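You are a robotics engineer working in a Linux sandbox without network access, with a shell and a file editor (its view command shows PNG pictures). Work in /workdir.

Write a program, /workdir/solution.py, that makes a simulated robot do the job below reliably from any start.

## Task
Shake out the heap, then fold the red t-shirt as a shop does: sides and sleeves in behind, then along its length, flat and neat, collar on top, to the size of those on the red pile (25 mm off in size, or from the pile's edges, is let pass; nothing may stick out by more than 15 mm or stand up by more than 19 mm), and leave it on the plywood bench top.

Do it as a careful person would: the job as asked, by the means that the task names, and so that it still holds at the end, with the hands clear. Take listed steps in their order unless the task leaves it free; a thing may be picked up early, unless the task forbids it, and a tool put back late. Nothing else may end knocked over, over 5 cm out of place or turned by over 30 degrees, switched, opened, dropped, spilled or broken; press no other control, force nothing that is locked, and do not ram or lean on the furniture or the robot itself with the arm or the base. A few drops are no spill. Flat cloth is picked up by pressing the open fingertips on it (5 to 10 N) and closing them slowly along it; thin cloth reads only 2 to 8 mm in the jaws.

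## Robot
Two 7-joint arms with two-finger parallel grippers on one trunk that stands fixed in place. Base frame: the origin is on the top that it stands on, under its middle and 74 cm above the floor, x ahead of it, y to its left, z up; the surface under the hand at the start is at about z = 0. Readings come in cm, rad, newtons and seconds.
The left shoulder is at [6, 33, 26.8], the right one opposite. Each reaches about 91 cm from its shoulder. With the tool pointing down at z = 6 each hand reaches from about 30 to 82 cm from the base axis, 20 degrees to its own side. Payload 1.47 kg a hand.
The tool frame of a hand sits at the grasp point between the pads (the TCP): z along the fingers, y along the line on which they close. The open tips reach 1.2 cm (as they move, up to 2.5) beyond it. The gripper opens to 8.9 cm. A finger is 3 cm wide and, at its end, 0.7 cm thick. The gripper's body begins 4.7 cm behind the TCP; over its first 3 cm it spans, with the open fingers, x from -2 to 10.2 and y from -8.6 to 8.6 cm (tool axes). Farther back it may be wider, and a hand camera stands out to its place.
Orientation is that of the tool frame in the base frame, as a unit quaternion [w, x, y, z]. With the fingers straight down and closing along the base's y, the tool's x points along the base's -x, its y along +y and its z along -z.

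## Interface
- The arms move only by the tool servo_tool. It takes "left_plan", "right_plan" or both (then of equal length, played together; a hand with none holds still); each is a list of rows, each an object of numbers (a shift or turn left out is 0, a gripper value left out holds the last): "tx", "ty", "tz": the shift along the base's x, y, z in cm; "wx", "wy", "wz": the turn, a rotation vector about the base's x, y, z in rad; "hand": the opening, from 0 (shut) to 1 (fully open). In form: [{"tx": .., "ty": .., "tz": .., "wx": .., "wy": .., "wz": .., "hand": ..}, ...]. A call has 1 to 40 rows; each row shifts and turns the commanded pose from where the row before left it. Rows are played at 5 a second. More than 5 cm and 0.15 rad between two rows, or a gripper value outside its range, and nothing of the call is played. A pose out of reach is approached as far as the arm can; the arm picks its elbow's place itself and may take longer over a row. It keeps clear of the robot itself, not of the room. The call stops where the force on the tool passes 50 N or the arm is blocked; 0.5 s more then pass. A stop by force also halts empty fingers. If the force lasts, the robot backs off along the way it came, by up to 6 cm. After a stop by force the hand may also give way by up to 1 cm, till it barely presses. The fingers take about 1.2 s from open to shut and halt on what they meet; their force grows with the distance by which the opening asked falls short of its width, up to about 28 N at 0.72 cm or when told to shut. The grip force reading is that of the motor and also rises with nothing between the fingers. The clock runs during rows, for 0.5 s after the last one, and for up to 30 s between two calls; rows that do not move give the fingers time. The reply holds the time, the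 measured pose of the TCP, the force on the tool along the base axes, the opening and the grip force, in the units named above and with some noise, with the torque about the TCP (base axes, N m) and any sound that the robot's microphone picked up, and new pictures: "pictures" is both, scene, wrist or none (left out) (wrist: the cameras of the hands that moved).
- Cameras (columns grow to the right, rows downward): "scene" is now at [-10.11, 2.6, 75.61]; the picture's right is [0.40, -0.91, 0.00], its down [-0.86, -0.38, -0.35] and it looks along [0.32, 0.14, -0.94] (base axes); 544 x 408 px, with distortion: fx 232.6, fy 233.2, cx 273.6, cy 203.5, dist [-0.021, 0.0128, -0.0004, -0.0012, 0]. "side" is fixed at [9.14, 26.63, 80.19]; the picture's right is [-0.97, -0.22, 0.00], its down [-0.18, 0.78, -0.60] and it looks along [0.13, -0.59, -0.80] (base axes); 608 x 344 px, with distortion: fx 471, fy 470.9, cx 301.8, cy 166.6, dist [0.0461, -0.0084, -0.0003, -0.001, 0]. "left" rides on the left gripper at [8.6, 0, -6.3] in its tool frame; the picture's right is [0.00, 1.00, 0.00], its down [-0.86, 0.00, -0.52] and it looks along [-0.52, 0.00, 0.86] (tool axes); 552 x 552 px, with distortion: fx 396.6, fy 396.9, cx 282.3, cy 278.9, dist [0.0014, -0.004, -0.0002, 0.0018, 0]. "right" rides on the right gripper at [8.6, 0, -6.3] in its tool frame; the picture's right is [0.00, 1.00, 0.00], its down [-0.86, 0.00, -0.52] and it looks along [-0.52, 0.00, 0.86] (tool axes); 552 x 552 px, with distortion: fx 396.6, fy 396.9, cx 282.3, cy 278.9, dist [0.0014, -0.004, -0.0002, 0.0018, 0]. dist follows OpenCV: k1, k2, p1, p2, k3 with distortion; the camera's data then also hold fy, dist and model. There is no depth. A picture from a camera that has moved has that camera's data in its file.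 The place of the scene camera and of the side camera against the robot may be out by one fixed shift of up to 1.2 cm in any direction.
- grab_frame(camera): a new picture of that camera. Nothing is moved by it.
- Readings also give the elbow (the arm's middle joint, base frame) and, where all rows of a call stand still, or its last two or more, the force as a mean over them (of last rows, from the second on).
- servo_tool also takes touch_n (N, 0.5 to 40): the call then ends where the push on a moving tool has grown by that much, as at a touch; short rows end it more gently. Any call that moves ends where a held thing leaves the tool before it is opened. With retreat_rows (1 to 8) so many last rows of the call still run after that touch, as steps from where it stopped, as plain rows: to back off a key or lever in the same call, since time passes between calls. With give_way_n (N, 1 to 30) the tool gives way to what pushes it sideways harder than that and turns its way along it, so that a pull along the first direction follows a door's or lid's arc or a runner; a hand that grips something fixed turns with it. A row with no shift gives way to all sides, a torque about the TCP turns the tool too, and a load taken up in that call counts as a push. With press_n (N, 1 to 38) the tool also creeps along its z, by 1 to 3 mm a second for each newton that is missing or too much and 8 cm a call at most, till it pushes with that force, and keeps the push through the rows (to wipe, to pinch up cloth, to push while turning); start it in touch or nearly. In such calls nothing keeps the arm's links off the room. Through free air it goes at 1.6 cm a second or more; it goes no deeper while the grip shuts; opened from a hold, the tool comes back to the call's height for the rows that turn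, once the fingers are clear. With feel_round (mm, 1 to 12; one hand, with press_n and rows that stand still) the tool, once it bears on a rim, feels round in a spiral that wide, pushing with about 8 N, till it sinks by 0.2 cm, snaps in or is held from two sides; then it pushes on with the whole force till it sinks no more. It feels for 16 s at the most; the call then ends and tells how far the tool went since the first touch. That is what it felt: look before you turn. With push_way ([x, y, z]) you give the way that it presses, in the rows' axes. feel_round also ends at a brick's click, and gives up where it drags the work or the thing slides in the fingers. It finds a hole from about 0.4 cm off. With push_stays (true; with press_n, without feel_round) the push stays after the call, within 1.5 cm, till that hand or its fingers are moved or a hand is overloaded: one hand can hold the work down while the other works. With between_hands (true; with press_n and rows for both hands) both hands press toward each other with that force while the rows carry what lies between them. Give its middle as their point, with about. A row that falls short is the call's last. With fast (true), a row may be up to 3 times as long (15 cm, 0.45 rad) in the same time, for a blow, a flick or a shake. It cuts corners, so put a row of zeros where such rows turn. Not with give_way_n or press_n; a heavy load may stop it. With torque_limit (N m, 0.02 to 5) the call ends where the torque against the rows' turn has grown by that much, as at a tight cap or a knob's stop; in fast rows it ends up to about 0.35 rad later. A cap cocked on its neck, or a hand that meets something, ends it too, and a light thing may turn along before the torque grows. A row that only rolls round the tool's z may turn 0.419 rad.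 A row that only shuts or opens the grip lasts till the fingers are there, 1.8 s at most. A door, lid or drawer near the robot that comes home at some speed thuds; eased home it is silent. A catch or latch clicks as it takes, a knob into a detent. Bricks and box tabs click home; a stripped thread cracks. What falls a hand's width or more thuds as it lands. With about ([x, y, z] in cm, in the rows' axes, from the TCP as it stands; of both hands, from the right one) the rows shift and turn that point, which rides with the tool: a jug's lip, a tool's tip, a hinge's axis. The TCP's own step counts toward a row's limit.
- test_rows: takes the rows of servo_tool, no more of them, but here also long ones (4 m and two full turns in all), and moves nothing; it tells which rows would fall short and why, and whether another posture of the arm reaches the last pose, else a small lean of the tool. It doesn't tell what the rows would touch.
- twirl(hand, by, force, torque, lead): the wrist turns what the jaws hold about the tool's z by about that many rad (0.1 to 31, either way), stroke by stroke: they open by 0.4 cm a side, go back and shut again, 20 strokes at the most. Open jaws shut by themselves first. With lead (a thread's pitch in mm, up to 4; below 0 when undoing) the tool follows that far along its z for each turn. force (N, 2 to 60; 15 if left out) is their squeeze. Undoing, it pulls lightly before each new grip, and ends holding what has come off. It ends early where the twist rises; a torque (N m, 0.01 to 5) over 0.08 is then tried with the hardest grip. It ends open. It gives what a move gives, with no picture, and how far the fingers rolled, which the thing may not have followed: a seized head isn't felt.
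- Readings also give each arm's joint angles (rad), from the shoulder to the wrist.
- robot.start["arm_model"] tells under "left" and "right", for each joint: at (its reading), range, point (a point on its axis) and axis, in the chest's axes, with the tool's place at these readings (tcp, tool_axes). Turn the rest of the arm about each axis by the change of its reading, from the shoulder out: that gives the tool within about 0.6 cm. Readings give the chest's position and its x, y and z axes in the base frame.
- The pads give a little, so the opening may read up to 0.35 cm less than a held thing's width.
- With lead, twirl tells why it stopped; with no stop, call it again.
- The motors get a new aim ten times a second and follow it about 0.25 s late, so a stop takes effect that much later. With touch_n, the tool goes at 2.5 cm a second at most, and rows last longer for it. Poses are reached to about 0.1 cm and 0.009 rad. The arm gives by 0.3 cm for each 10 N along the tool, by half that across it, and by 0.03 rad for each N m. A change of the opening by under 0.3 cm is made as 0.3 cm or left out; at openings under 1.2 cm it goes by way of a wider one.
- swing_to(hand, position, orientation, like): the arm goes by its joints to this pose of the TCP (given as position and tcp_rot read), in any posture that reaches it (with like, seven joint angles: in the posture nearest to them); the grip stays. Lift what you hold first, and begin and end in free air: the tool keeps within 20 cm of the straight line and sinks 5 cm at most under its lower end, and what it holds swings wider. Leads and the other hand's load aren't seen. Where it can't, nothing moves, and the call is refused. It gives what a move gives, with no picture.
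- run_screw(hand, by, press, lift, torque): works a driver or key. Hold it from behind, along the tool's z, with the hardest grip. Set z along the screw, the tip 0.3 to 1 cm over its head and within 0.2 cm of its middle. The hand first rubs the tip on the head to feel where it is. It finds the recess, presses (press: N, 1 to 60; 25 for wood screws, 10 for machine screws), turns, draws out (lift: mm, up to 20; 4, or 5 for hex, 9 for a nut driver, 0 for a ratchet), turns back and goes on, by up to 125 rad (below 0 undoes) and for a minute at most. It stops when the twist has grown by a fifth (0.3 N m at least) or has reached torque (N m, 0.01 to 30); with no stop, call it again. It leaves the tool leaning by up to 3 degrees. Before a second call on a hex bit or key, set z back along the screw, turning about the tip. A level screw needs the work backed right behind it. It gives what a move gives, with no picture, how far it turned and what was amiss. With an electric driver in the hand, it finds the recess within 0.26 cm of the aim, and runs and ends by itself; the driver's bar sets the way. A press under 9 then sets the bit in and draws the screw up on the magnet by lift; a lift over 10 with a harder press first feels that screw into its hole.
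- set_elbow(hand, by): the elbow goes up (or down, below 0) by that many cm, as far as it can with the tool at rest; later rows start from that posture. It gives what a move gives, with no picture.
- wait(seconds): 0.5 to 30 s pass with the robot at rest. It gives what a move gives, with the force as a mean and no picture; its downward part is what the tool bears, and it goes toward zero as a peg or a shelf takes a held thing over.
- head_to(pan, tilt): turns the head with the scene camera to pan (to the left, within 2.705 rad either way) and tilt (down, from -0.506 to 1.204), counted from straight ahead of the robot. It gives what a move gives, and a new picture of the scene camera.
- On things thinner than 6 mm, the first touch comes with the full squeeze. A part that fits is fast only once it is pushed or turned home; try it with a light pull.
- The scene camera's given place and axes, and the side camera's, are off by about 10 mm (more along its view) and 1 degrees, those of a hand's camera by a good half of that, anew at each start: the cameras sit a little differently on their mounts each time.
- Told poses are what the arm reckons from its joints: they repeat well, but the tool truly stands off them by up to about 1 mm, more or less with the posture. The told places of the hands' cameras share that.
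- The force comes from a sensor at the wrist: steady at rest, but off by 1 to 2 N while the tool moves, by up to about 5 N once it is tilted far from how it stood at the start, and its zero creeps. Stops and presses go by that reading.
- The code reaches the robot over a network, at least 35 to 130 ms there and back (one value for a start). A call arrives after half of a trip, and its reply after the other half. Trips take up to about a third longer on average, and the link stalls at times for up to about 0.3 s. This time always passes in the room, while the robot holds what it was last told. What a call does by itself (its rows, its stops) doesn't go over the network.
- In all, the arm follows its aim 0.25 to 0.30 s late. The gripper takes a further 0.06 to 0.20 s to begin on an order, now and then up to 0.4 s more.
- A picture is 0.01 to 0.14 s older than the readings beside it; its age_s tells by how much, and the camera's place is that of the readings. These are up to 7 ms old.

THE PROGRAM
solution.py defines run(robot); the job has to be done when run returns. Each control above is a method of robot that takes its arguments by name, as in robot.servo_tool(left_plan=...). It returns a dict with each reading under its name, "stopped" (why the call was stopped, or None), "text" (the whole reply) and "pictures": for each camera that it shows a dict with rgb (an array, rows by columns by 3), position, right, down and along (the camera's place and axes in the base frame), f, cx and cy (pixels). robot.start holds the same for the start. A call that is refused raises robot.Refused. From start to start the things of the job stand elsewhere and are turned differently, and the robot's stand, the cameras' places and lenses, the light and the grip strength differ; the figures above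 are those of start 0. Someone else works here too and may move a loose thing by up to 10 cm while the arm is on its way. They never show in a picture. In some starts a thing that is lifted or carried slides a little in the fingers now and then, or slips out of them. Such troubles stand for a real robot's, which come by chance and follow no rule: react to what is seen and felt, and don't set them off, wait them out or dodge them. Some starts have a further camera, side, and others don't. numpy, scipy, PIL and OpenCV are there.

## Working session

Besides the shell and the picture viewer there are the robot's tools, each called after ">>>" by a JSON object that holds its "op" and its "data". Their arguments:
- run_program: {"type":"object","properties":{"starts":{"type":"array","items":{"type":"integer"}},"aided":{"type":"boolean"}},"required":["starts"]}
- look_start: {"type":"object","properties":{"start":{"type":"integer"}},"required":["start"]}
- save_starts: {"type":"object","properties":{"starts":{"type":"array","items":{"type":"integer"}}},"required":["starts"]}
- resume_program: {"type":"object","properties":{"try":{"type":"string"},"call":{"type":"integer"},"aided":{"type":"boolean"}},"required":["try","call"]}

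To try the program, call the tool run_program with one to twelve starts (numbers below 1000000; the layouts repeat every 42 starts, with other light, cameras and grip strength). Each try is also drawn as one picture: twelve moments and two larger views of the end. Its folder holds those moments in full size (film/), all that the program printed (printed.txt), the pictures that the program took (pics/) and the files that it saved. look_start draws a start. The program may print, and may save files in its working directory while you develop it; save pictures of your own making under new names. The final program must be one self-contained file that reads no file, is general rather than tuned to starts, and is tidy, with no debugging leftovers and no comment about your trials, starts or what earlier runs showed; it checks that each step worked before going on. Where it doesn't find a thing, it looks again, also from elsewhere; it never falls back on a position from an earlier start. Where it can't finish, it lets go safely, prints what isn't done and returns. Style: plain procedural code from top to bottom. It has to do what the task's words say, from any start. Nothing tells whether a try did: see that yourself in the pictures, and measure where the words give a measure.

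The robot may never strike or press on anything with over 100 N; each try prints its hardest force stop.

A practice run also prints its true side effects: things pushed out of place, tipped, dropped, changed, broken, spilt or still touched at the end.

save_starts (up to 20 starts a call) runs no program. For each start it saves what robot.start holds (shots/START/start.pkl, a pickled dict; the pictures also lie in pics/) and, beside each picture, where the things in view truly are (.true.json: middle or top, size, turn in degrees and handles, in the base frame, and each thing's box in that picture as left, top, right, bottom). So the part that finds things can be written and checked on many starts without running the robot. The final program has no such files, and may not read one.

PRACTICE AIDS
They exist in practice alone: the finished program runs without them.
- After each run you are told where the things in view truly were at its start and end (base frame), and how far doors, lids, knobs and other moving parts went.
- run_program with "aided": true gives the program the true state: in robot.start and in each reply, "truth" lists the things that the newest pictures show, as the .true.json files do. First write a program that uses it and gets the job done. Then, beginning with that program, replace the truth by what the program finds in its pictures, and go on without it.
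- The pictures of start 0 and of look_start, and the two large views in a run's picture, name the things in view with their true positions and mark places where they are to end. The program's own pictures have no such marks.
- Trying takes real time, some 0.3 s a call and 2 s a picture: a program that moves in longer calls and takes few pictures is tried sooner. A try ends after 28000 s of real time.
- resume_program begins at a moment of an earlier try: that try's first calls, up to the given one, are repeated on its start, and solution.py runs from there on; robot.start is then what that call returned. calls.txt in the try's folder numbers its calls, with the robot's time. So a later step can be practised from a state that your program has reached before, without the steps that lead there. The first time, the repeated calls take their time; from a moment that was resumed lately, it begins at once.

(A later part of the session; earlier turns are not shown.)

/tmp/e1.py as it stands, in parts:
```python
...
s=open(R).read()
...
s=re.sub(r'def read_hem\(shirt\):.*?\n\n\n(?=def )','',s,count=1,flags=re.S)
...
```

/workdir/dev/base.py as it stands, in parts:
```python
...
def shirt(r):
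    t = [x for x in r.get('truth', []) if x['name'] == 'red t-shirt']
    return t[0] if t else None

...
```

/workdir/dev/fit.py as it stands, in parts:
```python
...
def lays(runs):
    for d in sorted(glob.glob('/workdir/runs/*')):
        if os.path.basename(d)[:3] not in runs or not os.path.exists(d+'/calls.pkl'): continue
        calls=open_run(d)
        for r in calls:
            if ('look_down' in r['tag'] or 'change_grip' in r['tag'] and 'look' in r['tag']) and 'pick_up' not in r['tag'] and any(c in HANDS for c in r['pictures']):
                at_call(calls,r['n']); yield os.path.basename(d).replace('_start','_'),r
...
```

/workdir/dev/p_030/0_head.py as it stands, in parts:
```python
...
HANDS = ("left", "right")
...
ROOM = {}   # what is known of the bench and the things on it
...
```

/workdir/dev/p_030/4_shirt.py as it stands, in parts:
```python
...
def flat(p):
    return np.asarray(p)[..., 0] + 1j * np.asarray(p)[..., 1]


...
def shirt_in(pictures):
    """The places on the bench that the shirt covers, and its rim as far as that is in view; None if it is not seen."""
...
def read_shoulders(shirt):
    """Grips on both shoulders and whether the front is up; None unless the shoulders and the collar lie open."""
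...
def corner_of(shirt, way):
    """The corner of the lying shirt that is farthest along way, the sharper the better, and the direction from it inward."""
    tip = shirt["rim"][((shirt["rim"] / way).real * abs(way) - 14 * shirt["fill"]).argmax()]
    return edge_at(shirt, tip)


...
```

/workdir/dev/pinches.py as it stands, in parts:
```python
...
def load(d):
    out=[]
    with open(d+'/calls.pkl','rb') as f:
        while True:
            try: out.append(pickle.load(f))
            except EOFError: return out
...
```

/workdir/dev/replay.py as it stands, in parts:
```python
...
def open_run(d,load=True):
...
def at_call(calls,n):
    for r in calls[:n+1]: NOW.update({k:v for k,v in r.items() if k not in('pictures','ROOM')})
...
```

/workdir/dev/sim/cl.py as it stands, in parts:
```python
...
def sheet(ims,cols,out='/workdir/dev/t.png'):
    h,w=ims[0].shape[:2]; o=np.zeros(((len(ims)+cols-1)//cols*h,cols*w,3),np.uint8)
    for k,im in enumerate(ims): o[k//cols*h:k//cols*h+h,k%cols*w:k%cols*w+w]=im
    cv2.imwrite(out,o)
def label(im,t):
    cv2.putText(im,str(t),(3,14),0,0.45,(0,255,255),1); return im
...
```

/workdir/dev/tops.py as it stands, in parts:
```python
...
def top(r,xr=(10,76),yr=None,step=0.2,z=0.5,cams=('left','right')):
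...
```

```bash
cd /workdir; export OPENBLAS_NUM_THREADS=1; cat > dev/slv.py <<'EOF'
exec(open('/workdir/dev/tops.py').read().split("if __name__")[0])
log=lambda *a:None
import pickle
if not os.path.exists('/tmp/lays.pkl'):
  out=[]
  for d in sorted(sum([glob.glob('/workdir/runs/'+a+'_start*') for a in '028 029 030'.split()],[])):
    calls=open_run(d); s=d.split('/')[-1]
    for k,r in enumerate(calls):
        if 'look_down<find_shirt<shake_by_ends' in r['tag'] and r['pictures'] and r['T'] and not ('look_down' in calls[k-1]['tag'] and calls[k-1]['pictures']):
            at_call(calls,k); ROOM.update(r['ROOM']); sh=shirt_in([p for c,p in r['pictures'].items() if c in HANDS])
            if not sh or read_shoulders(sh): continue
            c=flat(np.array(r['T']['centre'])).imag; im=top(r,step=0.3,yr=(c+46,c-46),xr=(20,72))
            sh.pop('pictures'); out.append((s[1:3]+'/'+s[9:]+f' #{k}',sh,r['T'],im,c,dict(ROOM)))
  pickle.dump(out,open('/tmp/lays.pkl','wb'))
def sleeve_tip(shirt):
    nearest = corner_of(shirt, -1.0)
    for side in (1, -1):
        end = corner_of(shirt, 0.3 + 1j * side)[0]
        crooked = abs(np.linspace(nearest[0], 0.8 * end + 0.2 * nearest[0], 20)[:, None] - shirt["rim"]).min(1).max()
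        if 34.0 < abs(end - nearest[0]) < 53.0 and crooked < 2.5:
            return corner_of(shirt, -1.0 - float(os.environ.get('K',1.0))*1j * side),True
    return nearest,False
ims=[]
for name,sh,T,im,c,room in pickle.load(open('/tmp/lays.pkl','rb')):
    ROOM.update(room); (tip,inw),hem=sleeve_tip(sh)
    px=lambda z:(int((c+46-z.imag)/0.3),int((72-z.real)/0.3))
    cv2.line(im,px(tip),px(tip+4*inw),(255,255,255),2)
    ims.append(label(im,f"{name} {'hem' if hem else ''} {abs(flat(np.array(T['own_corners']))[2:]-tip).min():.0f}"))
sheet(ims,6)
EOF
python3 dev/slv.py
```

```text
(no output)
```

View /workdir/dev/t.png

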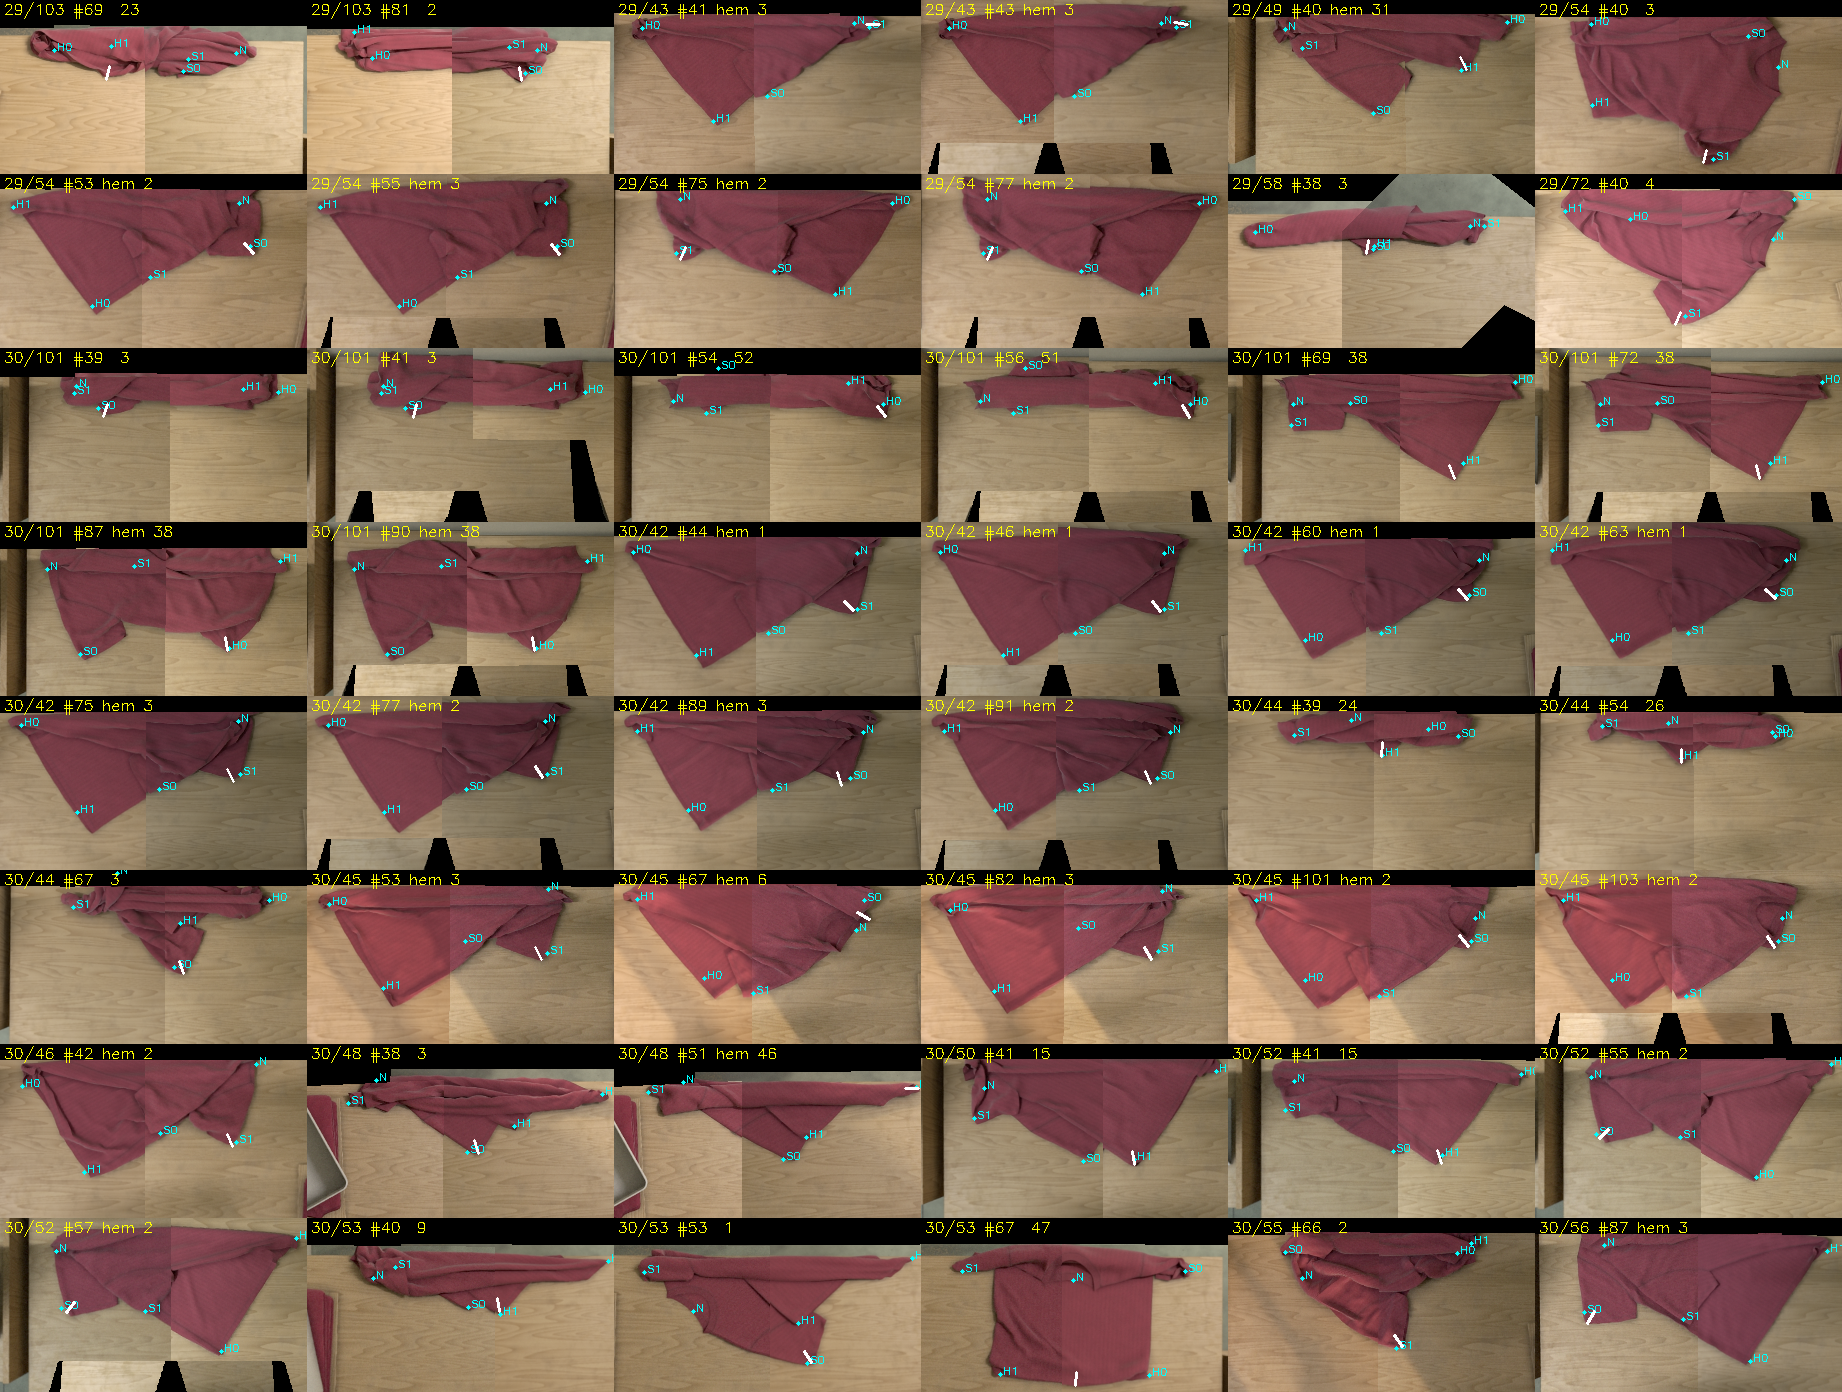

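```bash
cd /workdir; export OPENBLAS_NUM_THREADS=1; python3 - <<'EOF'
s=open('dev/slv.py').read()
a=s.index('def sleeve_tip'); b=s.index('ims=[]')
s=s[:a]+'''def sleeve_tip(shirt):
    rim, nearest = shirt["rim"], corner_of(shirt, -1.0)
    side = np.sign(2 * nearest[0].imag - rim.imag.min() - rim.imag.max())
    ring = rim[abs(abs(rim - nearest[0]) - 24.0) < 1.0]
    crooked = abs(np.linspace(nearest[0], ring[(side * ring.imag).argmax()], 20)[:, None] - rim).min(1).max()
    hem = crooked < 1.6 and shirt["area"] > 1300
    return corner_of(shirt, -1.0 - 1j * side) if hem else nearest, f"{crooked:.1f}"+(' hem' if hem else '')
'''+s[b:]
s=s.replace("""{'hem' if hem else ''}""","{hem}").replace("""    ims.append(label(im,f""","""    print(name,hem,round(sh['area']),round(abs(flat(np.array(T['own_corners']))[2:]-tip).min()),end=' | ')\n    ims.append(label(im,f""")
open('dev/slv.py','w').write(s)
EOF
python3 dev/slv.py; python3 dev/flow.py 030 '55 56 67 42 45' | cut -c1-260
```

```text
29/103 #69 1.5 828 23 | 29/103 #81 3.2 811 2 | 29/43 #41 1.0 hem 1383 3 | 29/43 #43 0.7 hem 1534 3 | 29/49 #40 1.1 1217 3 | 29/54 #40 3.2 2021 3 | 29/54 #53 0.8 hem 1733 2 | 29/54 #55 0.7 hem 1848 3 | 29/54 #75 0.6 hem 1574 2 | 29/54 #77 0.6 hem 1658 2 | 29/58 #38 3.7 673 3 | 29/72 #40 3.4 1743 4 | 30/101 #39 1.9 655 3 | 30/101 #41 7.2 956 3 | 30/101 #54 1.1 711 52 | 30/101 #56 6.4 847 51 | 30/101 #69 0.5 hem 1346 1 | 30/101 #72 0.6 hem 1436 2 | 30/101 #87 1.6 hem 1768 38 | 30/101 #90 1.4 hem 1837 38 | 30/42 #44 0.9 hem 1860 1 | 30/42 #46 0.9 hem 1987 1 | 30/42 #60 0.6 hem 1697 1 | 30/42 #63 0.9 hem 1962 1 | 30/42 #75 0.9 hem 1625 3 | 30/42 #77 1.0 hem 1790 2 | 30/42 #89 0.8 hem 1635 3 | 30/42 #91 1.0 hem 1814 2 | 30/44 #39 2.1 563 24 | 30/44 #54 3.2 593 26 | 30/44 #67 6.0 808 3 | 30/45 #53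 0.7 hem 1632 3 | 30/45 #67 0.6 hem 1736 6 | 30/45 #82 0.6 hem 1744 3 | 30/45 #101 0.5 hem 1850 2 | 30/45 #103 0.6 hem 1957 2 | 30/46 #42 1.3 hem 1661 2 | 30/48 #38 3.3 909 3 | 30/48 #51 1.9 941 3 | 30/50 #41 0.8 hem 1644 1 | 30/52 #41 1.6 hem 1506 4 | 30/52 #55 0.9 hem 1759 2 | 30/52 #57 0.5 hem 1836 2 | 30/53 #40 4.5 860 9 | 30/53 #53 3.4 1445 1 | 30/53 #67 5.6 2033 47 | 30/55 #66 5.8 1255 2 | 30/56 #87 0.6 hem 1929 3 | ===== 55
  g:S1 3.5 g:H0 2.0 g:S1 2.0 L73.9@2.6 L77.8@6.8 
  #44@138 cuts [(139, 0.89, 5.9), (94, 0.78, 0.4), (0, 0.53, 0.1)]
   shoulders [34. -3.j 61.-30.j] 0.2 0.0 
  #49@159 !!! draw_taut<shake<spread<fold_shirt stopped in row 10 (right hand): the held thing left the tool; the commanded 
  @159 MISHAP a move stopped in row 10 (right hand): the held thing left the tool
   g:S0 8.9 g:H0 4.0 g:S0 2.8 L53.3@1.5 L55.5@3.7 
  #67@230 cuts [(75, 0.85, 0.0), (67, 0.69, 0.0), (66, 0.64, 0.0)]
   g:S1 2.6 g:H0 3.6 L71.0@1.6 L73.8@3.2 
  #83@284 cuts [(116, 0.9, 2.7), (86, 0.8, 0.2), (0, 0.0, 0.8)]
   shoulders [36. -1.j 59.-34.j] 0.2 0.0 L41.0@3.5 g:H0 1.3 L63.6@3.4 
  #97@337 spread fits 0.97 off -0.2 area 2626 length 57.3 rib 1.1 False
  @337 MISHAP the sides did not fold in neatly
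  @356 MISHAP the basket's rim was missed
  @371 MISHAP the basket's rim was missed
  @385 MISHAP the basket's rim was missed
  @400 MISHAP the basket's rim was missed
  @415 MISHAP the basket's rim was missed
   
  end 418 real 4692
===== 56
  
  @65 MISHAP the fingers did not catch the shirt
   g:H1 15.7 g:H0 3.0 g:S1 2.6 L71.9@2.8 L75.6@5.3 
  #44@142 cuts [(137, 0.87, 6.9), (92, 0.81, 0.7), (0, 0.45, 0.3)]
   shoulders [33. -1.j 58.-31.j] 0.2 0.0 L39.4@7.3 
  @195 MISHAP the shirt's end was not caught
   g:S0 13.0 g:H1 1.8 g:S0 6.7 L75.0@2.6 L78.9@4.1 
  #88@276 cuts [(0, 0.0, 0.4), (0, 0.0, 0.4), (0, 0.0, 0.0)]
  @276 MISHAP the shoulders were not found
   
  end 310 real 3838
===== 67
  g:S1 1.9 g:H0 2.0 g:S1 2.7 L79.3@2.6 L82.0@2.8 
  #38@122 cuts [(130, 0.98, 4.1), (91, 0.77, 0.2), (0, 0.48, 0.0)]
   shoulders [29.-26.j 54.-55.j] 0.2 0.0 
  @131 MISHAP the fingers did not catch the shirt
   g:H0 2.1 g:S1 2.6 g:H0 3.8 L73.5@2.4 L79.8@4.6 
  #57@199 cuts [(140, 0.99, 8.4), (87, 0.79, 0.2), (0, 0.29, 0.8)]
   shoulders [30.-28.j 54.-57.j] 0.3 0.0 L40.5@3.8 g:H1 1.1 L57.3@9.8 
  #72@254 spread fits 0.97 off 0.5 area 2326 length 55.9 rib 0.9 False
   L63.9@4.2 
  #79@282 spread fits 0.98 off 1.5 area 2342 length 59.6 rib 2.6 True
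   L64.6@5.0 
  #86@306 measured length: 68.4, width: 29.2, beyond: 1.8, collar: 1.0, rib: 3.09, creases: 11.69} taper -0.4 neck (32.4+0.1j) 
  @306 MISHAP its width is off
   L63.2@4.7 
  #92@330 spread fits 0.88 off 3.2 area 2127 length 55.8 rib 0.6 False
   L61.1@4.3 
  #98@354 spread fits 0.86 off 2.5 area 2524 length 59.9 rib 0.8 True
   L68.2@4.9 
  #105@379 measured length: 66.8, width: 28.3, beyond: 6.1, collar: 0.86, rib: 0.80, creases: 14.30} taper 9.5 neck (30.6-0.5j) 
  @379 MISHAP something sticks out, its collar does not lie flat on top
  @379 MISHAP the sides did not fold in neatly
   
  end 413 real 4989
===== 42
  
  @58 MISHAP the fingers did not catch the shirt
   g:S1 15.4 g:H0 3.0 g:S1 11.7 L72.2@1.8 L74.9@4.3 
  #46@136 cuts [(0, 0.0, 0.0), (0, 0.14, 0.0), (0, 0.0, 0.0)]
   g:H1 3.1 g:S0 11.9 L75.0@1.8 L77.7@5.0 
  #63@191 cuts [(0, 0.0, 0.0), (0, 0.0, 0.0), (0, 0.02, 0.0)]
   g:H0 4.6 g:S1 5.5 L69.6@2.0 L72.2@4.7 
  #77@239 cuts [(0, 0.02, 0.0), (0, 0.0, 0.0), (0, 0.0, 0.0)]
   g:H1 5.7 g:S0 15.1 L70.2@1.7 L73.1@5.0 
  #91@287 cuts [(0, 0.04, 0.1), (0, 0.0, 0.0), (0, 0.0, 0.0)]
  @287 MISHAP the shoulders were not found
   
  end 320 real 4018
===== 45
  
  #17@40 !!! carry_basket<move_basket<prepare stopped in row 16 (right hand): the held thing left the tool; the commanded 
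  @40 MISHAP a move stopped in row 16 (right hand): the held thing left the tool
   g:H1 11.8 g:H0 1.1 g:S1 14.6 L70.4@2.4 L72.8@5.0 
  #54@158 cuts [(0, 0.0, 2.0), (0, 0.0, 0.0), (0, 0.0, 0.1)]
   g:H1 4.8 g:S0 14.8 L70.9@2.0 L75.2@4.6 
  #68@206 cuts [(73, 0.83, 0.0), (67, 0.61, 0.0), (0, 0.18, 0.1)]
   g:H0 5.6 g:S1 18.6 L70.8@2.2 L73.4@5.5 
  #83@258 cuts [(0, 0.0, 3.0), (0, 0.0, 0.0), (0, 0.0, 0.4)]
   g:H1 6.1 g:S0 14.2 L71.9@2.9 L75.5@5.6 
  #103@322 cuts [(59, 0.66, 0.0), (0, 0.0, 0.2), (0, 0.43, 0.0)]
  @322 MISHAP the shoulders were not found
   
  end 354 real 4113
```

```bash
cd /workdir; wc -l dev/p/*; cat dev/p/0_head.py dev/p/1_arms.py
```

```text
   53 dev/p/0_head.py
  297 dev/p/1_arms.py
  123 dev/p/2_eyes.py
  204 dev/p/3_survey.py
  242 dev/p/4_shirt.py
  360 dev/p/5_cloth.py
   73 dev/p/6_main.py
 1352 total
"""Shake out the red t-shirt and fold it to the size of the shirts on the red pile.

Lengths are in cm, places in the base frame.
"""
from itertools import product

import cv2
import numpy as np
from scipy.spatial.transform import Rotation

HANDS = ("left", "right")
SIDE = {"left": 1, "right": -1}
OTHER = {"left": "right", "right": "left"}
UP = np.array([0.0, 0.0, 1.0])
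FULL_OPENING = 8.88
LENGTH = 68.7    # of the t-shirt
NEAREST = 22.0   # how close to the trunk the hands can hold it up
NEAR = 26.0      # how close to the trunk they can pinch it
TAPER = 2.0      # how much narrower the hem's half is folded, so that it stays hidden
PATIENCE = 900   # seconds after which the work is not begun anew

NOW = {}    # the robot's latest readings
ROOM = {}   # what is known of the bench and the things on it


class Mishap(Exception):
    """A step did not work; the text says how."""


def unit(v):
    return v / (np.linalg.norm(v, axis=-1, keepdims=True) + 1e-9)


def dot(a, b):
    return (a * b).sum(-1)


def over(v):
    return np.maximum(v, 0.0)


def angle(a, b):
    return np.degrees(np.arccos(np.clip(dot(unit(np.asarray(a, float)), unit(np.asarray(b, float))), -1, 1)))


def between(value, limits, margin):
    """The value nearest to the given one that keeps a margin from both limits, or else their middle."""
    return float(np.clip(value, min(limits[0] + margin, np.mean(limits)), max(limits[1] - margin, np.mean(limits))))


def at_height(p, z):
    return np.array([p[0], p[1], z], float)


# ---------------------------------------------------------------- choosing poses

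def tool_axes(yaw, tilt, roll):
    """The fingers lean by tilt toward the heading yaw; at roll 0 the camera is on that side."""
    angles = np.stack(np.broadcast_arrays(yaw, 180.0 - tilt, roll + 180.0), -1).reshape(-1, 3)
    return Rotation.from_euler("ZYZ", angles, degrees=True).as_matrix()


AXES = np.concatenate([tool_axes(np.arange(0, 360, 10), 0, 0),
                       tool_axes(*np.meshgrid(np.arange(0, 360, 15), np.r_[20, 13:105:13], np.arange(0, 360, 30)))])
CAMERA_SIDE, JAW_LINE, FINGERS = AXES[:, :, 0], AXES[:, :, 1], AXES[:, :, 2]
HAND_BALLS = np.array([[0, 0, -24.6], [0, 0, -18], [0, 0, -12], [-6, 0, -11], [10, 0, -8], [0, 5.3, -6], [0, -5.3, -6], [0, 0, -0.5]])
BALL_RADII = np.array([7.0, 7.5, 9.5, 7.5, 6.5, 6.0, 5.5, 5.0, 5.0, 3.0, 3.5, 3.3, 3.3, 1.5])


def shoulder_of(hand):
    return np.array([6.0, 33.0 * SIDE[hand], 26.8])


def arm_balls(hand, elbow, wrist, p, R):
    """The middles of balls that cover an arm, from the shoulder to the fingers."""
    upper = [shoulder_of(hand) + t * (elbow - shoulder_of(hand)) for t in (0.3, 0.65, 1)]
    lower = [elbow + t * (wrist - elbow) for t in (0.35, 0.7, 1)]
    return np.concatenate([np.stack(upper + lower, -2), p[..., None, :] + HAND_BALLS @ np.swapaxes(R, -1, -2)], -2)


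def into_walls(balls):
    radii = BALL_RADII[:, None]
    return (over(ROOM["low"] + radii - balls) + over(balls + radii - ROOM["high"])).max((-1, -2))


def into_things(balls):
    return sum(over(BALL_RADII - np.linalg.norm(over(low - balls) + over(balls - high), axis=-1))[..., 3:].max(-1)
               for low, high in ROOM["boxes"].values())


def into_each_other(balls, others):
    squares = dot(balls, balls)[..., None] - 2 * balls @ np.swapaxes(others, -1, -2) + dot(others, others)[..., None, :]
    gaps = np.sqrt(over(squares)) - BALL_RADII[:, None] - BALL_RADII
    return over(2.0 - gaps.min((-1, -2)))


def posture(hand, p, R):
    """For tool poses, with the elbow up: the arm's balls, the span from shoulder to wrist and the joint angles."""
    upper_arm, forearm = 29.77, 35.12
    along = R[..., 2]
    reach = p - 24.65 * along - shoulder_of(hand)
    fore, offset = unit(p - shoulder_of(hand)) - 0.5 * UP, 0.0
    for _ in range(8):
        offset = unit(offset + 2.0 * unit(fore - dot(fore, along)[..., None] * along))
        wrist = reach - 7.6 * offset
        span = np.linalg.norm(wrist, axis=-1)
        out = unit(wrist * [1, 1, 0])
        s = np.clip(span, 8.0, upper_arm + forearm - 0.04)
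        rise = np.arcsin(wrist[..., 2] / span) + np.arccos((upper_arm ** 2 + s * s - forearm ** 2) / (2 * upper_arm * s))
        pitch = rise - np.arccos((s * s - upper_arm ** 2 - forearm ** 2) / (2 * upper_arm * forearm)) - 0.2225
        fore = np.cos(pitch)[..., None] * out + np.sin(pitch)[..., None] * UP
    elbow = upper_arm * (np.cos(rise)[..., None] * out + np.sin(rise)[..., None] * UP)
    hinge, across = np.cross(along, offset), np.cross(out, UP)
    sense = -SIDE[hand]
    joints = np.stack([sense * np.arctan2(out[..., 1], out[..., 0]), 1.3935 - rise, 0 * rise, rise - pitch + 0.1775,
                       sense * np.arctan2(dot(np.cross(across, hinge), fore), dot(across, hinge)),
                       np.arccos(np.clip(dot(fore, along), -1, 1)),
                       sense * np.arctan2(dot(np.cross(offset, R[..., 0]), along), dot(offset, R[..., 0]))], -1)
    return arm_balls(hand, shoulder_of(hand) + elbow, shoulder_of(hand) + wrist, p, R), span, joints


def strain(hand, p, R):
    """How far tool poses go beyond the arm's easy range or into the room and its things; with their balls and joint angles."""
    balls, span, joints = posture(hand, p, R)
    cost = 4 * into_walls(balls) + into_things(balls) + 0.1 * over(span - 57.0) + 2 * over(span - 62.5) + over(21.0 - span)
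    elbow = balls[..., 2, :2]
    cost += 0.3 * over(-3.0 - elbow[..., 0]) + (over(ROOM["low"][:2] + 15.0 - elbow) + over(elbow + 14.0 - ROOM["high"][:2])).sum(-1)
    cost += 0.2 * over(24.0 - np.linalg.norm((balls[..., 5, :] - shoulder_of(hand))[..., :2], axis=-1))
    cost += 10 * (over(abs(joints[..., [0, 4, 6]]) - [2.2, 2.0, 2.5]).sum(-1) + over(abs(joints[..., 5] - 1.45) - 0.9))
    return cost, balls, joints


def options_at(hand, point, dislike, offset, count):
    """The best poses that bring the tool's point offset to point. dislike rates each of AXES, in degrees."""
    allowed = dislike < dislike.min() + 90
    R = AXES[allowed]
    p = np.asarray(point, float) - R @ np.asarray(offset, float)
    cost, balls, joints = strain(hand, p, R)
    cost = dislike[allowed] + 25 * cost + 3 * abs(joints[:, 6])
    best = np.argsort(cost)[:count]
    return {"p": p[best], "R": R[best], "cost": cost[best], "balls": balls[best], "joints": joints[best]}


def easiest_way(hand, stations, others, effort):
    """Which of the options to take at each station, for little strain and little joint travel, clear of the other arm."""
    before, total, links = posture(hand, *pose(hand))[2][None], np.zeros(1), []
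    before[0, 6] = NOW[hand + "_joint angles"][6]
    for station, other in zip(stations, others):
        joints = station["joints"]
        costs = total + effort * (dot(joints, joints)[:, None] - 2 * joints @ before.T + dot(before, before))
        links.append(costs.argmin(1))
        before, total = joints, costs.min(1) + station["cost"] + (0 if other is None else 25 * into_each_other(station["balls"], other))
    picks = [total.argmin()]
    for link in links[:0:-1]:
        picks.insert(0, link[picks[0]])
    return picks


def choose_poses(ways, dislikes, offset=(0, 0, 0), effort=3.0):
    """Legs that lead a point of each tool through the points of its way. dislikes holds, by hand, a rating for each point."""
    stations = {hand: [options_at(hand, *at, offset, 300) for at in zip(ways[hand], dislikes[hand])] for hand in ways}
    count = len(next(iter(ways.values())))
    balls = {hand: [None if hand in ways else posture(hand, *pose(hand))[0]] * count for hand in HANDS}
    legs = [{} for _ in range(count)]
    for hand in (list(ways) * 2)[:2 * len(ways) - 1]:
        for k, pick in enumerate(easiest_way(hand, stations[hand], balls[OTHER[hand]], effort)):
            legs[k][hand], balls[hand][k] = (stations[hand][k]["p"][pick], stations[hand][k]["R"][pick]), stations[hand][k]["balls"][pick]
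    return legs


def choose_pose(hand, point, dislike, offset=(0, 0, 0)):
    station = options_at(hand, point, dislike, offset, 100)
    pick = easiest_way(hand, [station], [None], 3.0)[0]
    return station["p"][pick], station["R"][pick]


def off_line(directions, line):
    return 90 - abs(90 - angle(directions, line))


def easy_pose(hand, point):
    """A pose with the fingers as far down as is easy and the camera on the side away from the shoulder."""
    out = unit((np.asarray(point) - shoulder_of(hand)) * [1, 1, 0])
    return choose_pose(hand, point, 0.5 * angle(FINGERS, -UP) + off_line(JAW_LINE, np.cross(out, UP)))


def rest_pose(hand):
    return easy_pose(hand, (43.0, 31.0 * SIDE[hand], 34.0))


# ---------------------------------------------------------------- moving

DETOURS = np.array([[0, 0, 0], [6, 0, 0], [13, 0, 0], [-7, 0, 0], [0, 0, 10], [4, 10, 0], [4, -10, 0]], float)


def call(robot, control, **arguments):
    try:
        NOW.update(getattr(robot, control)(**arguments))
    except robot.Refused as refusal:
        raise Mishap(f"{control} was refused: {refusal}")


def pose(hand):
    w, x, y, z = NOW[hand + "_tcp_rot"]
    return np.array(NOW[hand + "_position"], float), Rotation.from_quat([x, y, z, w]).as_matrix()


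def shifted(hand, by):
    p, R = pose(hand)
    return p + by, R


def holds(hand):
    return 0.1 < NOW[hand + "_grip_width"] < 2.5 and NOW[hand + "_grasp_force"] > 0.8


def turn_about(axis, angles):
    K = np.cross(np.eye(3), axis)
    return np.eye(3) + np.sin(angles)[..., None, None] * K + (1 - np.cos(angles))[..., None, None] * (K @ K)


def chain(hand, joints):
    """For rows of joint angles: the tool's pose, and a point on each joint's axis and that axis."""
    model = ROOM["arms"][hand]
    R, t = np.eye(3), np.zeros((len(joints), 3)) + NOW["chest position"]
    points, axes = [], []
    for point, axis, change in zip(np.array(model["point"]), unit(np.array(model["axis"])), (joints - model["at"]).T):
        points.append(t + R @ point)
        R = R @ turn_about(axis, change)
        axes.append(R @ axis)
        t = points[-1] - R @ point
    return t + R @ np.array(model["tcp"]), R @ np.transpose(model["tool_axes"]), np.stack(points, 1), np.stack(axes, 1)


def rehearse(hand, joints, p, R):
    """Follow paths as the arm's servo does. Gives, along each, the joint angles, the balls and the shortfall."""
    joints = np.tile(joints, (len(p), 1))
    low, high = np.transpose(ROOM["arms"][hand]["range"])
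    trace = []
    for k in range(p.shape[1]):
        for _ in range(2):
            tcp, axes_now, points, axes = chain(hand, joints)
            error = np.c_[p[:, k] - tcp, 15 * np.cross(axes_now, R[:, k], axis=1).sum(-1)]
            J = np.concatenate([np.cross(axes, tcp[:, None] - points), 30 * axes], -1)
            step = J @ np.linalg.solve(J.swapaxes(1, 2) @ J + np.eye(6), error[..., None])
            joints = np.clip(joints + np.clip(step[..., 0], -0.4, 0.4), low + 0.1, high - 0.03)
        trace.append((joints, arm_balls(hand, points[:, 3], points[:, 5], p[:, k], R[:, k]), np.linalg.norm(error, axis=1)))
    return [np.stack(item, 1) for item in zip(*trace)]


def route(start, goal, detour, long_way, n):
    """n + 1 poses from start to goal, bent aside by detour, the tool rolling the short or the long way round."""
    t = np.linspace(0, 1, n + 1)
    p = start[0] + np.outer(t, goal[0] - start[0]) + np.outer(4 * t * (1 - t), detour)
    fingers = start[1][:, 2], goal[1][:, 2]
    leaning = turn_about(unit(np.cross(*fingers)), t * np.radians(angle(*fingers))) @ start[1]
    rest = leaning[-1].T @ goal[1]
    roll = np.arctan2(rest[1, 0], rest[0, 0])
    return p, leaning @ turn_about(UP, t * (roll - long_way * np.copysign(2 * np.pi, roll)))


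def row_count(way, step):
    p, R = way
    turn = np.sqrt(((R[1:] - R[:-1]) ** 2).sum((1, 2)) / 2).max() * (len(p) - 1)
    return int(np.ceil(max(np.linalg.norm(np.diff(p, axis=0), axis=1).max() * (len(p) - 1) / step, turn / 0.33, 0.01) - 1e-6))


def plan_leg(at, joints, leg):
    """The rows of one leg for both hands, as far as they keep off the walls, and whether that is all the way.

    at and joints, the state before the leg, are brought up to date.
    """
    goal = {hand: leg.get(hand, at[hand]) for hand in HANDS}
    ways, traces, costs = {}, {}, {}
    for hand in HANDS:
        free = hand in leg and "step" not in leg
        rolls = (0, 1) if dot(at[hand][1][:, 0], goal[hand][1][:, 0]) < 0.5 else (0,)
        ways[hand] = [(detour, long_way) for detour in DETOURS[:None if free else 1] for long_way in rolls]
    n = 1 + max(row_count(route(at[hand], goal[hand], *ways[hand][-1], 12), 7.0) for hand in HANDS)
    for hand in HANDS:
        p, R = map(np.array, zip(*[route(at[hand], goal[hand], *way, n) for way in ways[hand]]))
        traces[hand] = _, balls, short = rehearse(hand, joints[hand], p[:, 1:], R[:, 1:])
        trouble = 6 * into_walls(balls) + into_things(balls) + over(short - 1.0) + 0.3 * over(-6.0 - balls[..., 2, 0])
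        costs[hand] = trouble.sum(1) + [0.06 * np.linalg.norm(detour) + long_way for detour, long_way in ways[hand]]
    clash = into_each_other(traces["left"][1][:, None], traces["right"][1][None]).sum(-1)
    total = costs["left"][:, None] + costs["right"] + clash
    best = dict(zip(HANDS, np.unravel_index(total.argmin(), total.shape)))
    n = max([leg.get("rows", 1)] + [row_count(route(at[hand], goal[hand], *ways[hand][best[hand]], 12), leg.get("step", 9.0)) for hand in HANDS])
    rows, clear = {}, n
    for hand in HANDS:
        depth = into_walls(traces[hand][1][best[hand]])
        log_plan(hand, depth, traces[hand][2][best[hand]], traces[hand][1][best[hand]], clash[best['left'], best['right']], ways[hand][best[hand]])  # DEV
        for k in np.flatnonzero((depth[1:] > 0.5) & (np.diff(depth) > 0.05)):
            clear = min(clear, k * n // len(depth))
        if clear < n: log('  ROOMLESS', _sys._getframe(2).f_code.co_name, _sys._getframe(3).f_code.co_name, hand, np.round(at[hand][0]), np.round(goal[hand][0]), depth.round(1), np.round(traces[hand][1][best[hand]][:, 2, 0]), into_walls(posture(hand, *goal[hand])[0]).round(1))  # DEV
        p, R = route(at[hand], goal[hand], *ways[hand][best[hand]], n)
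        steps = np.c_[np.diff(p, axis=0), Rotation.from_matrix(R[1:] @ R[:-1].swapaxes(1, 2)).as_rotvec()]
        rows[hand] = [dict(zip(("tx", "ty", "tz", "wx", "wy", "wz"), step)) for step in steps.tolist()]
        if hand in leg.get("open", {}):
            rows[hand][0]["hand"] = float(leg["open"][hand] / FULL_OPENING)
        at[hand], joints[hand] = goal[hand], traces[hand][0][best[hand], -1]
    return {hand: rows[hand][:clear] for hand in HANDS}, bool(clear == n)


def swing(robot, hand, p, R):
    """Swing an arm to a pose, into the posture with the elbow up and the wrist unwound."""
    x, y, z, w = Rotation.from_matrix(R).as_quat().tolist()
    call(robot, "swing_to", hand=hand, position=p.tolist(), orientation=[w, x, y, z], like=posture(hand, p, R)[2].tolist())


def raise_elbows(robot, slack):
    """Unwind the arms, and bring back up each elbow that has strayed by more than slack."""
    for hand in HANDS:
        if abs(NOW[hand + "_joint angles"][2]) > 1.1 and pose(hand)[0][2] > 20 and not holds(hand):
            swing(robot, hand, *pose(hand))
        sag = posture(hand, *pose(hand))[0][2] - NOW[hand + "_elbow"]
        if np.linalg.norm(sag) > slack and sag[2] > 0.13 * slack:
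            call(robot, "set_elbow", hand=hand, by=max(float(sag[2]), 1.0))


def play(robot, plans, pictures, options):
    count = max(map(len, plans.values()))
    for first in range(0, count, 40):
        part = {hand + "_plan": rows[first:first + 40] for hand, rows in plans.items()}
        fast = any(np.linalg.norm([row["tx"], row["ty"], row["tz"]]) > 4.99
                   or np.linalg.norm([row["wx"], row["wy"], row["wz"]]) > 0.149 for rows in part.values() for row in rows)
        call(robot, "servo_tool", **part, **options, fast=fast, pictures=pictures if first + 40 >= count else "none")
        if NOW["stopped"] and not ("touch_n" in options and "as much as was asked" in NOW["stopped"]):
            raise Mishap("a move " + NOW["stopped"].split(";")[0])


def move(robot, *legs, pictures="none", **options):
    """Play legs one after the other and return the new pictures.

    A leg holds a pose under each moving hand's name. It may hold "open" (the opening, by hand), "rows" (their least
    number) and "step" (cm a row; such a leg is kept straight).
    """
    moving = [hand for hand in HANDS if any(hand in leg or hand in leg.get("open", {}) for leg in legs)]
    for slack in (11.0, 2.0, 2.0, 2.0):
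        raise_elbows(robot, slack)
        at = {hand: pose(hand) for hand in HANDS}
        joints = {hand: np.array(NOW[hand + "_joint angles"]) for hand in HANDS}
        plans, clear = {hand: [] for hand in moving}, True
        while legs and clear:
            rows, clear = plan_leg(at, joints, legs[0])
            plans, legs = {hand: plans[hand] + rows[hand] for hand in moving}, legs[clear:]
        play(robot, plans, pictures if clear else "none", options)
        if clear or plans[moving[0]] and NOW["stopped"]:
            return {name: dict(picture, name=name, readings=dict(NOW, pictures=None)) for name, picture in NOW["pictures"].items()}
    raise Mishap("an arm has no room")
```

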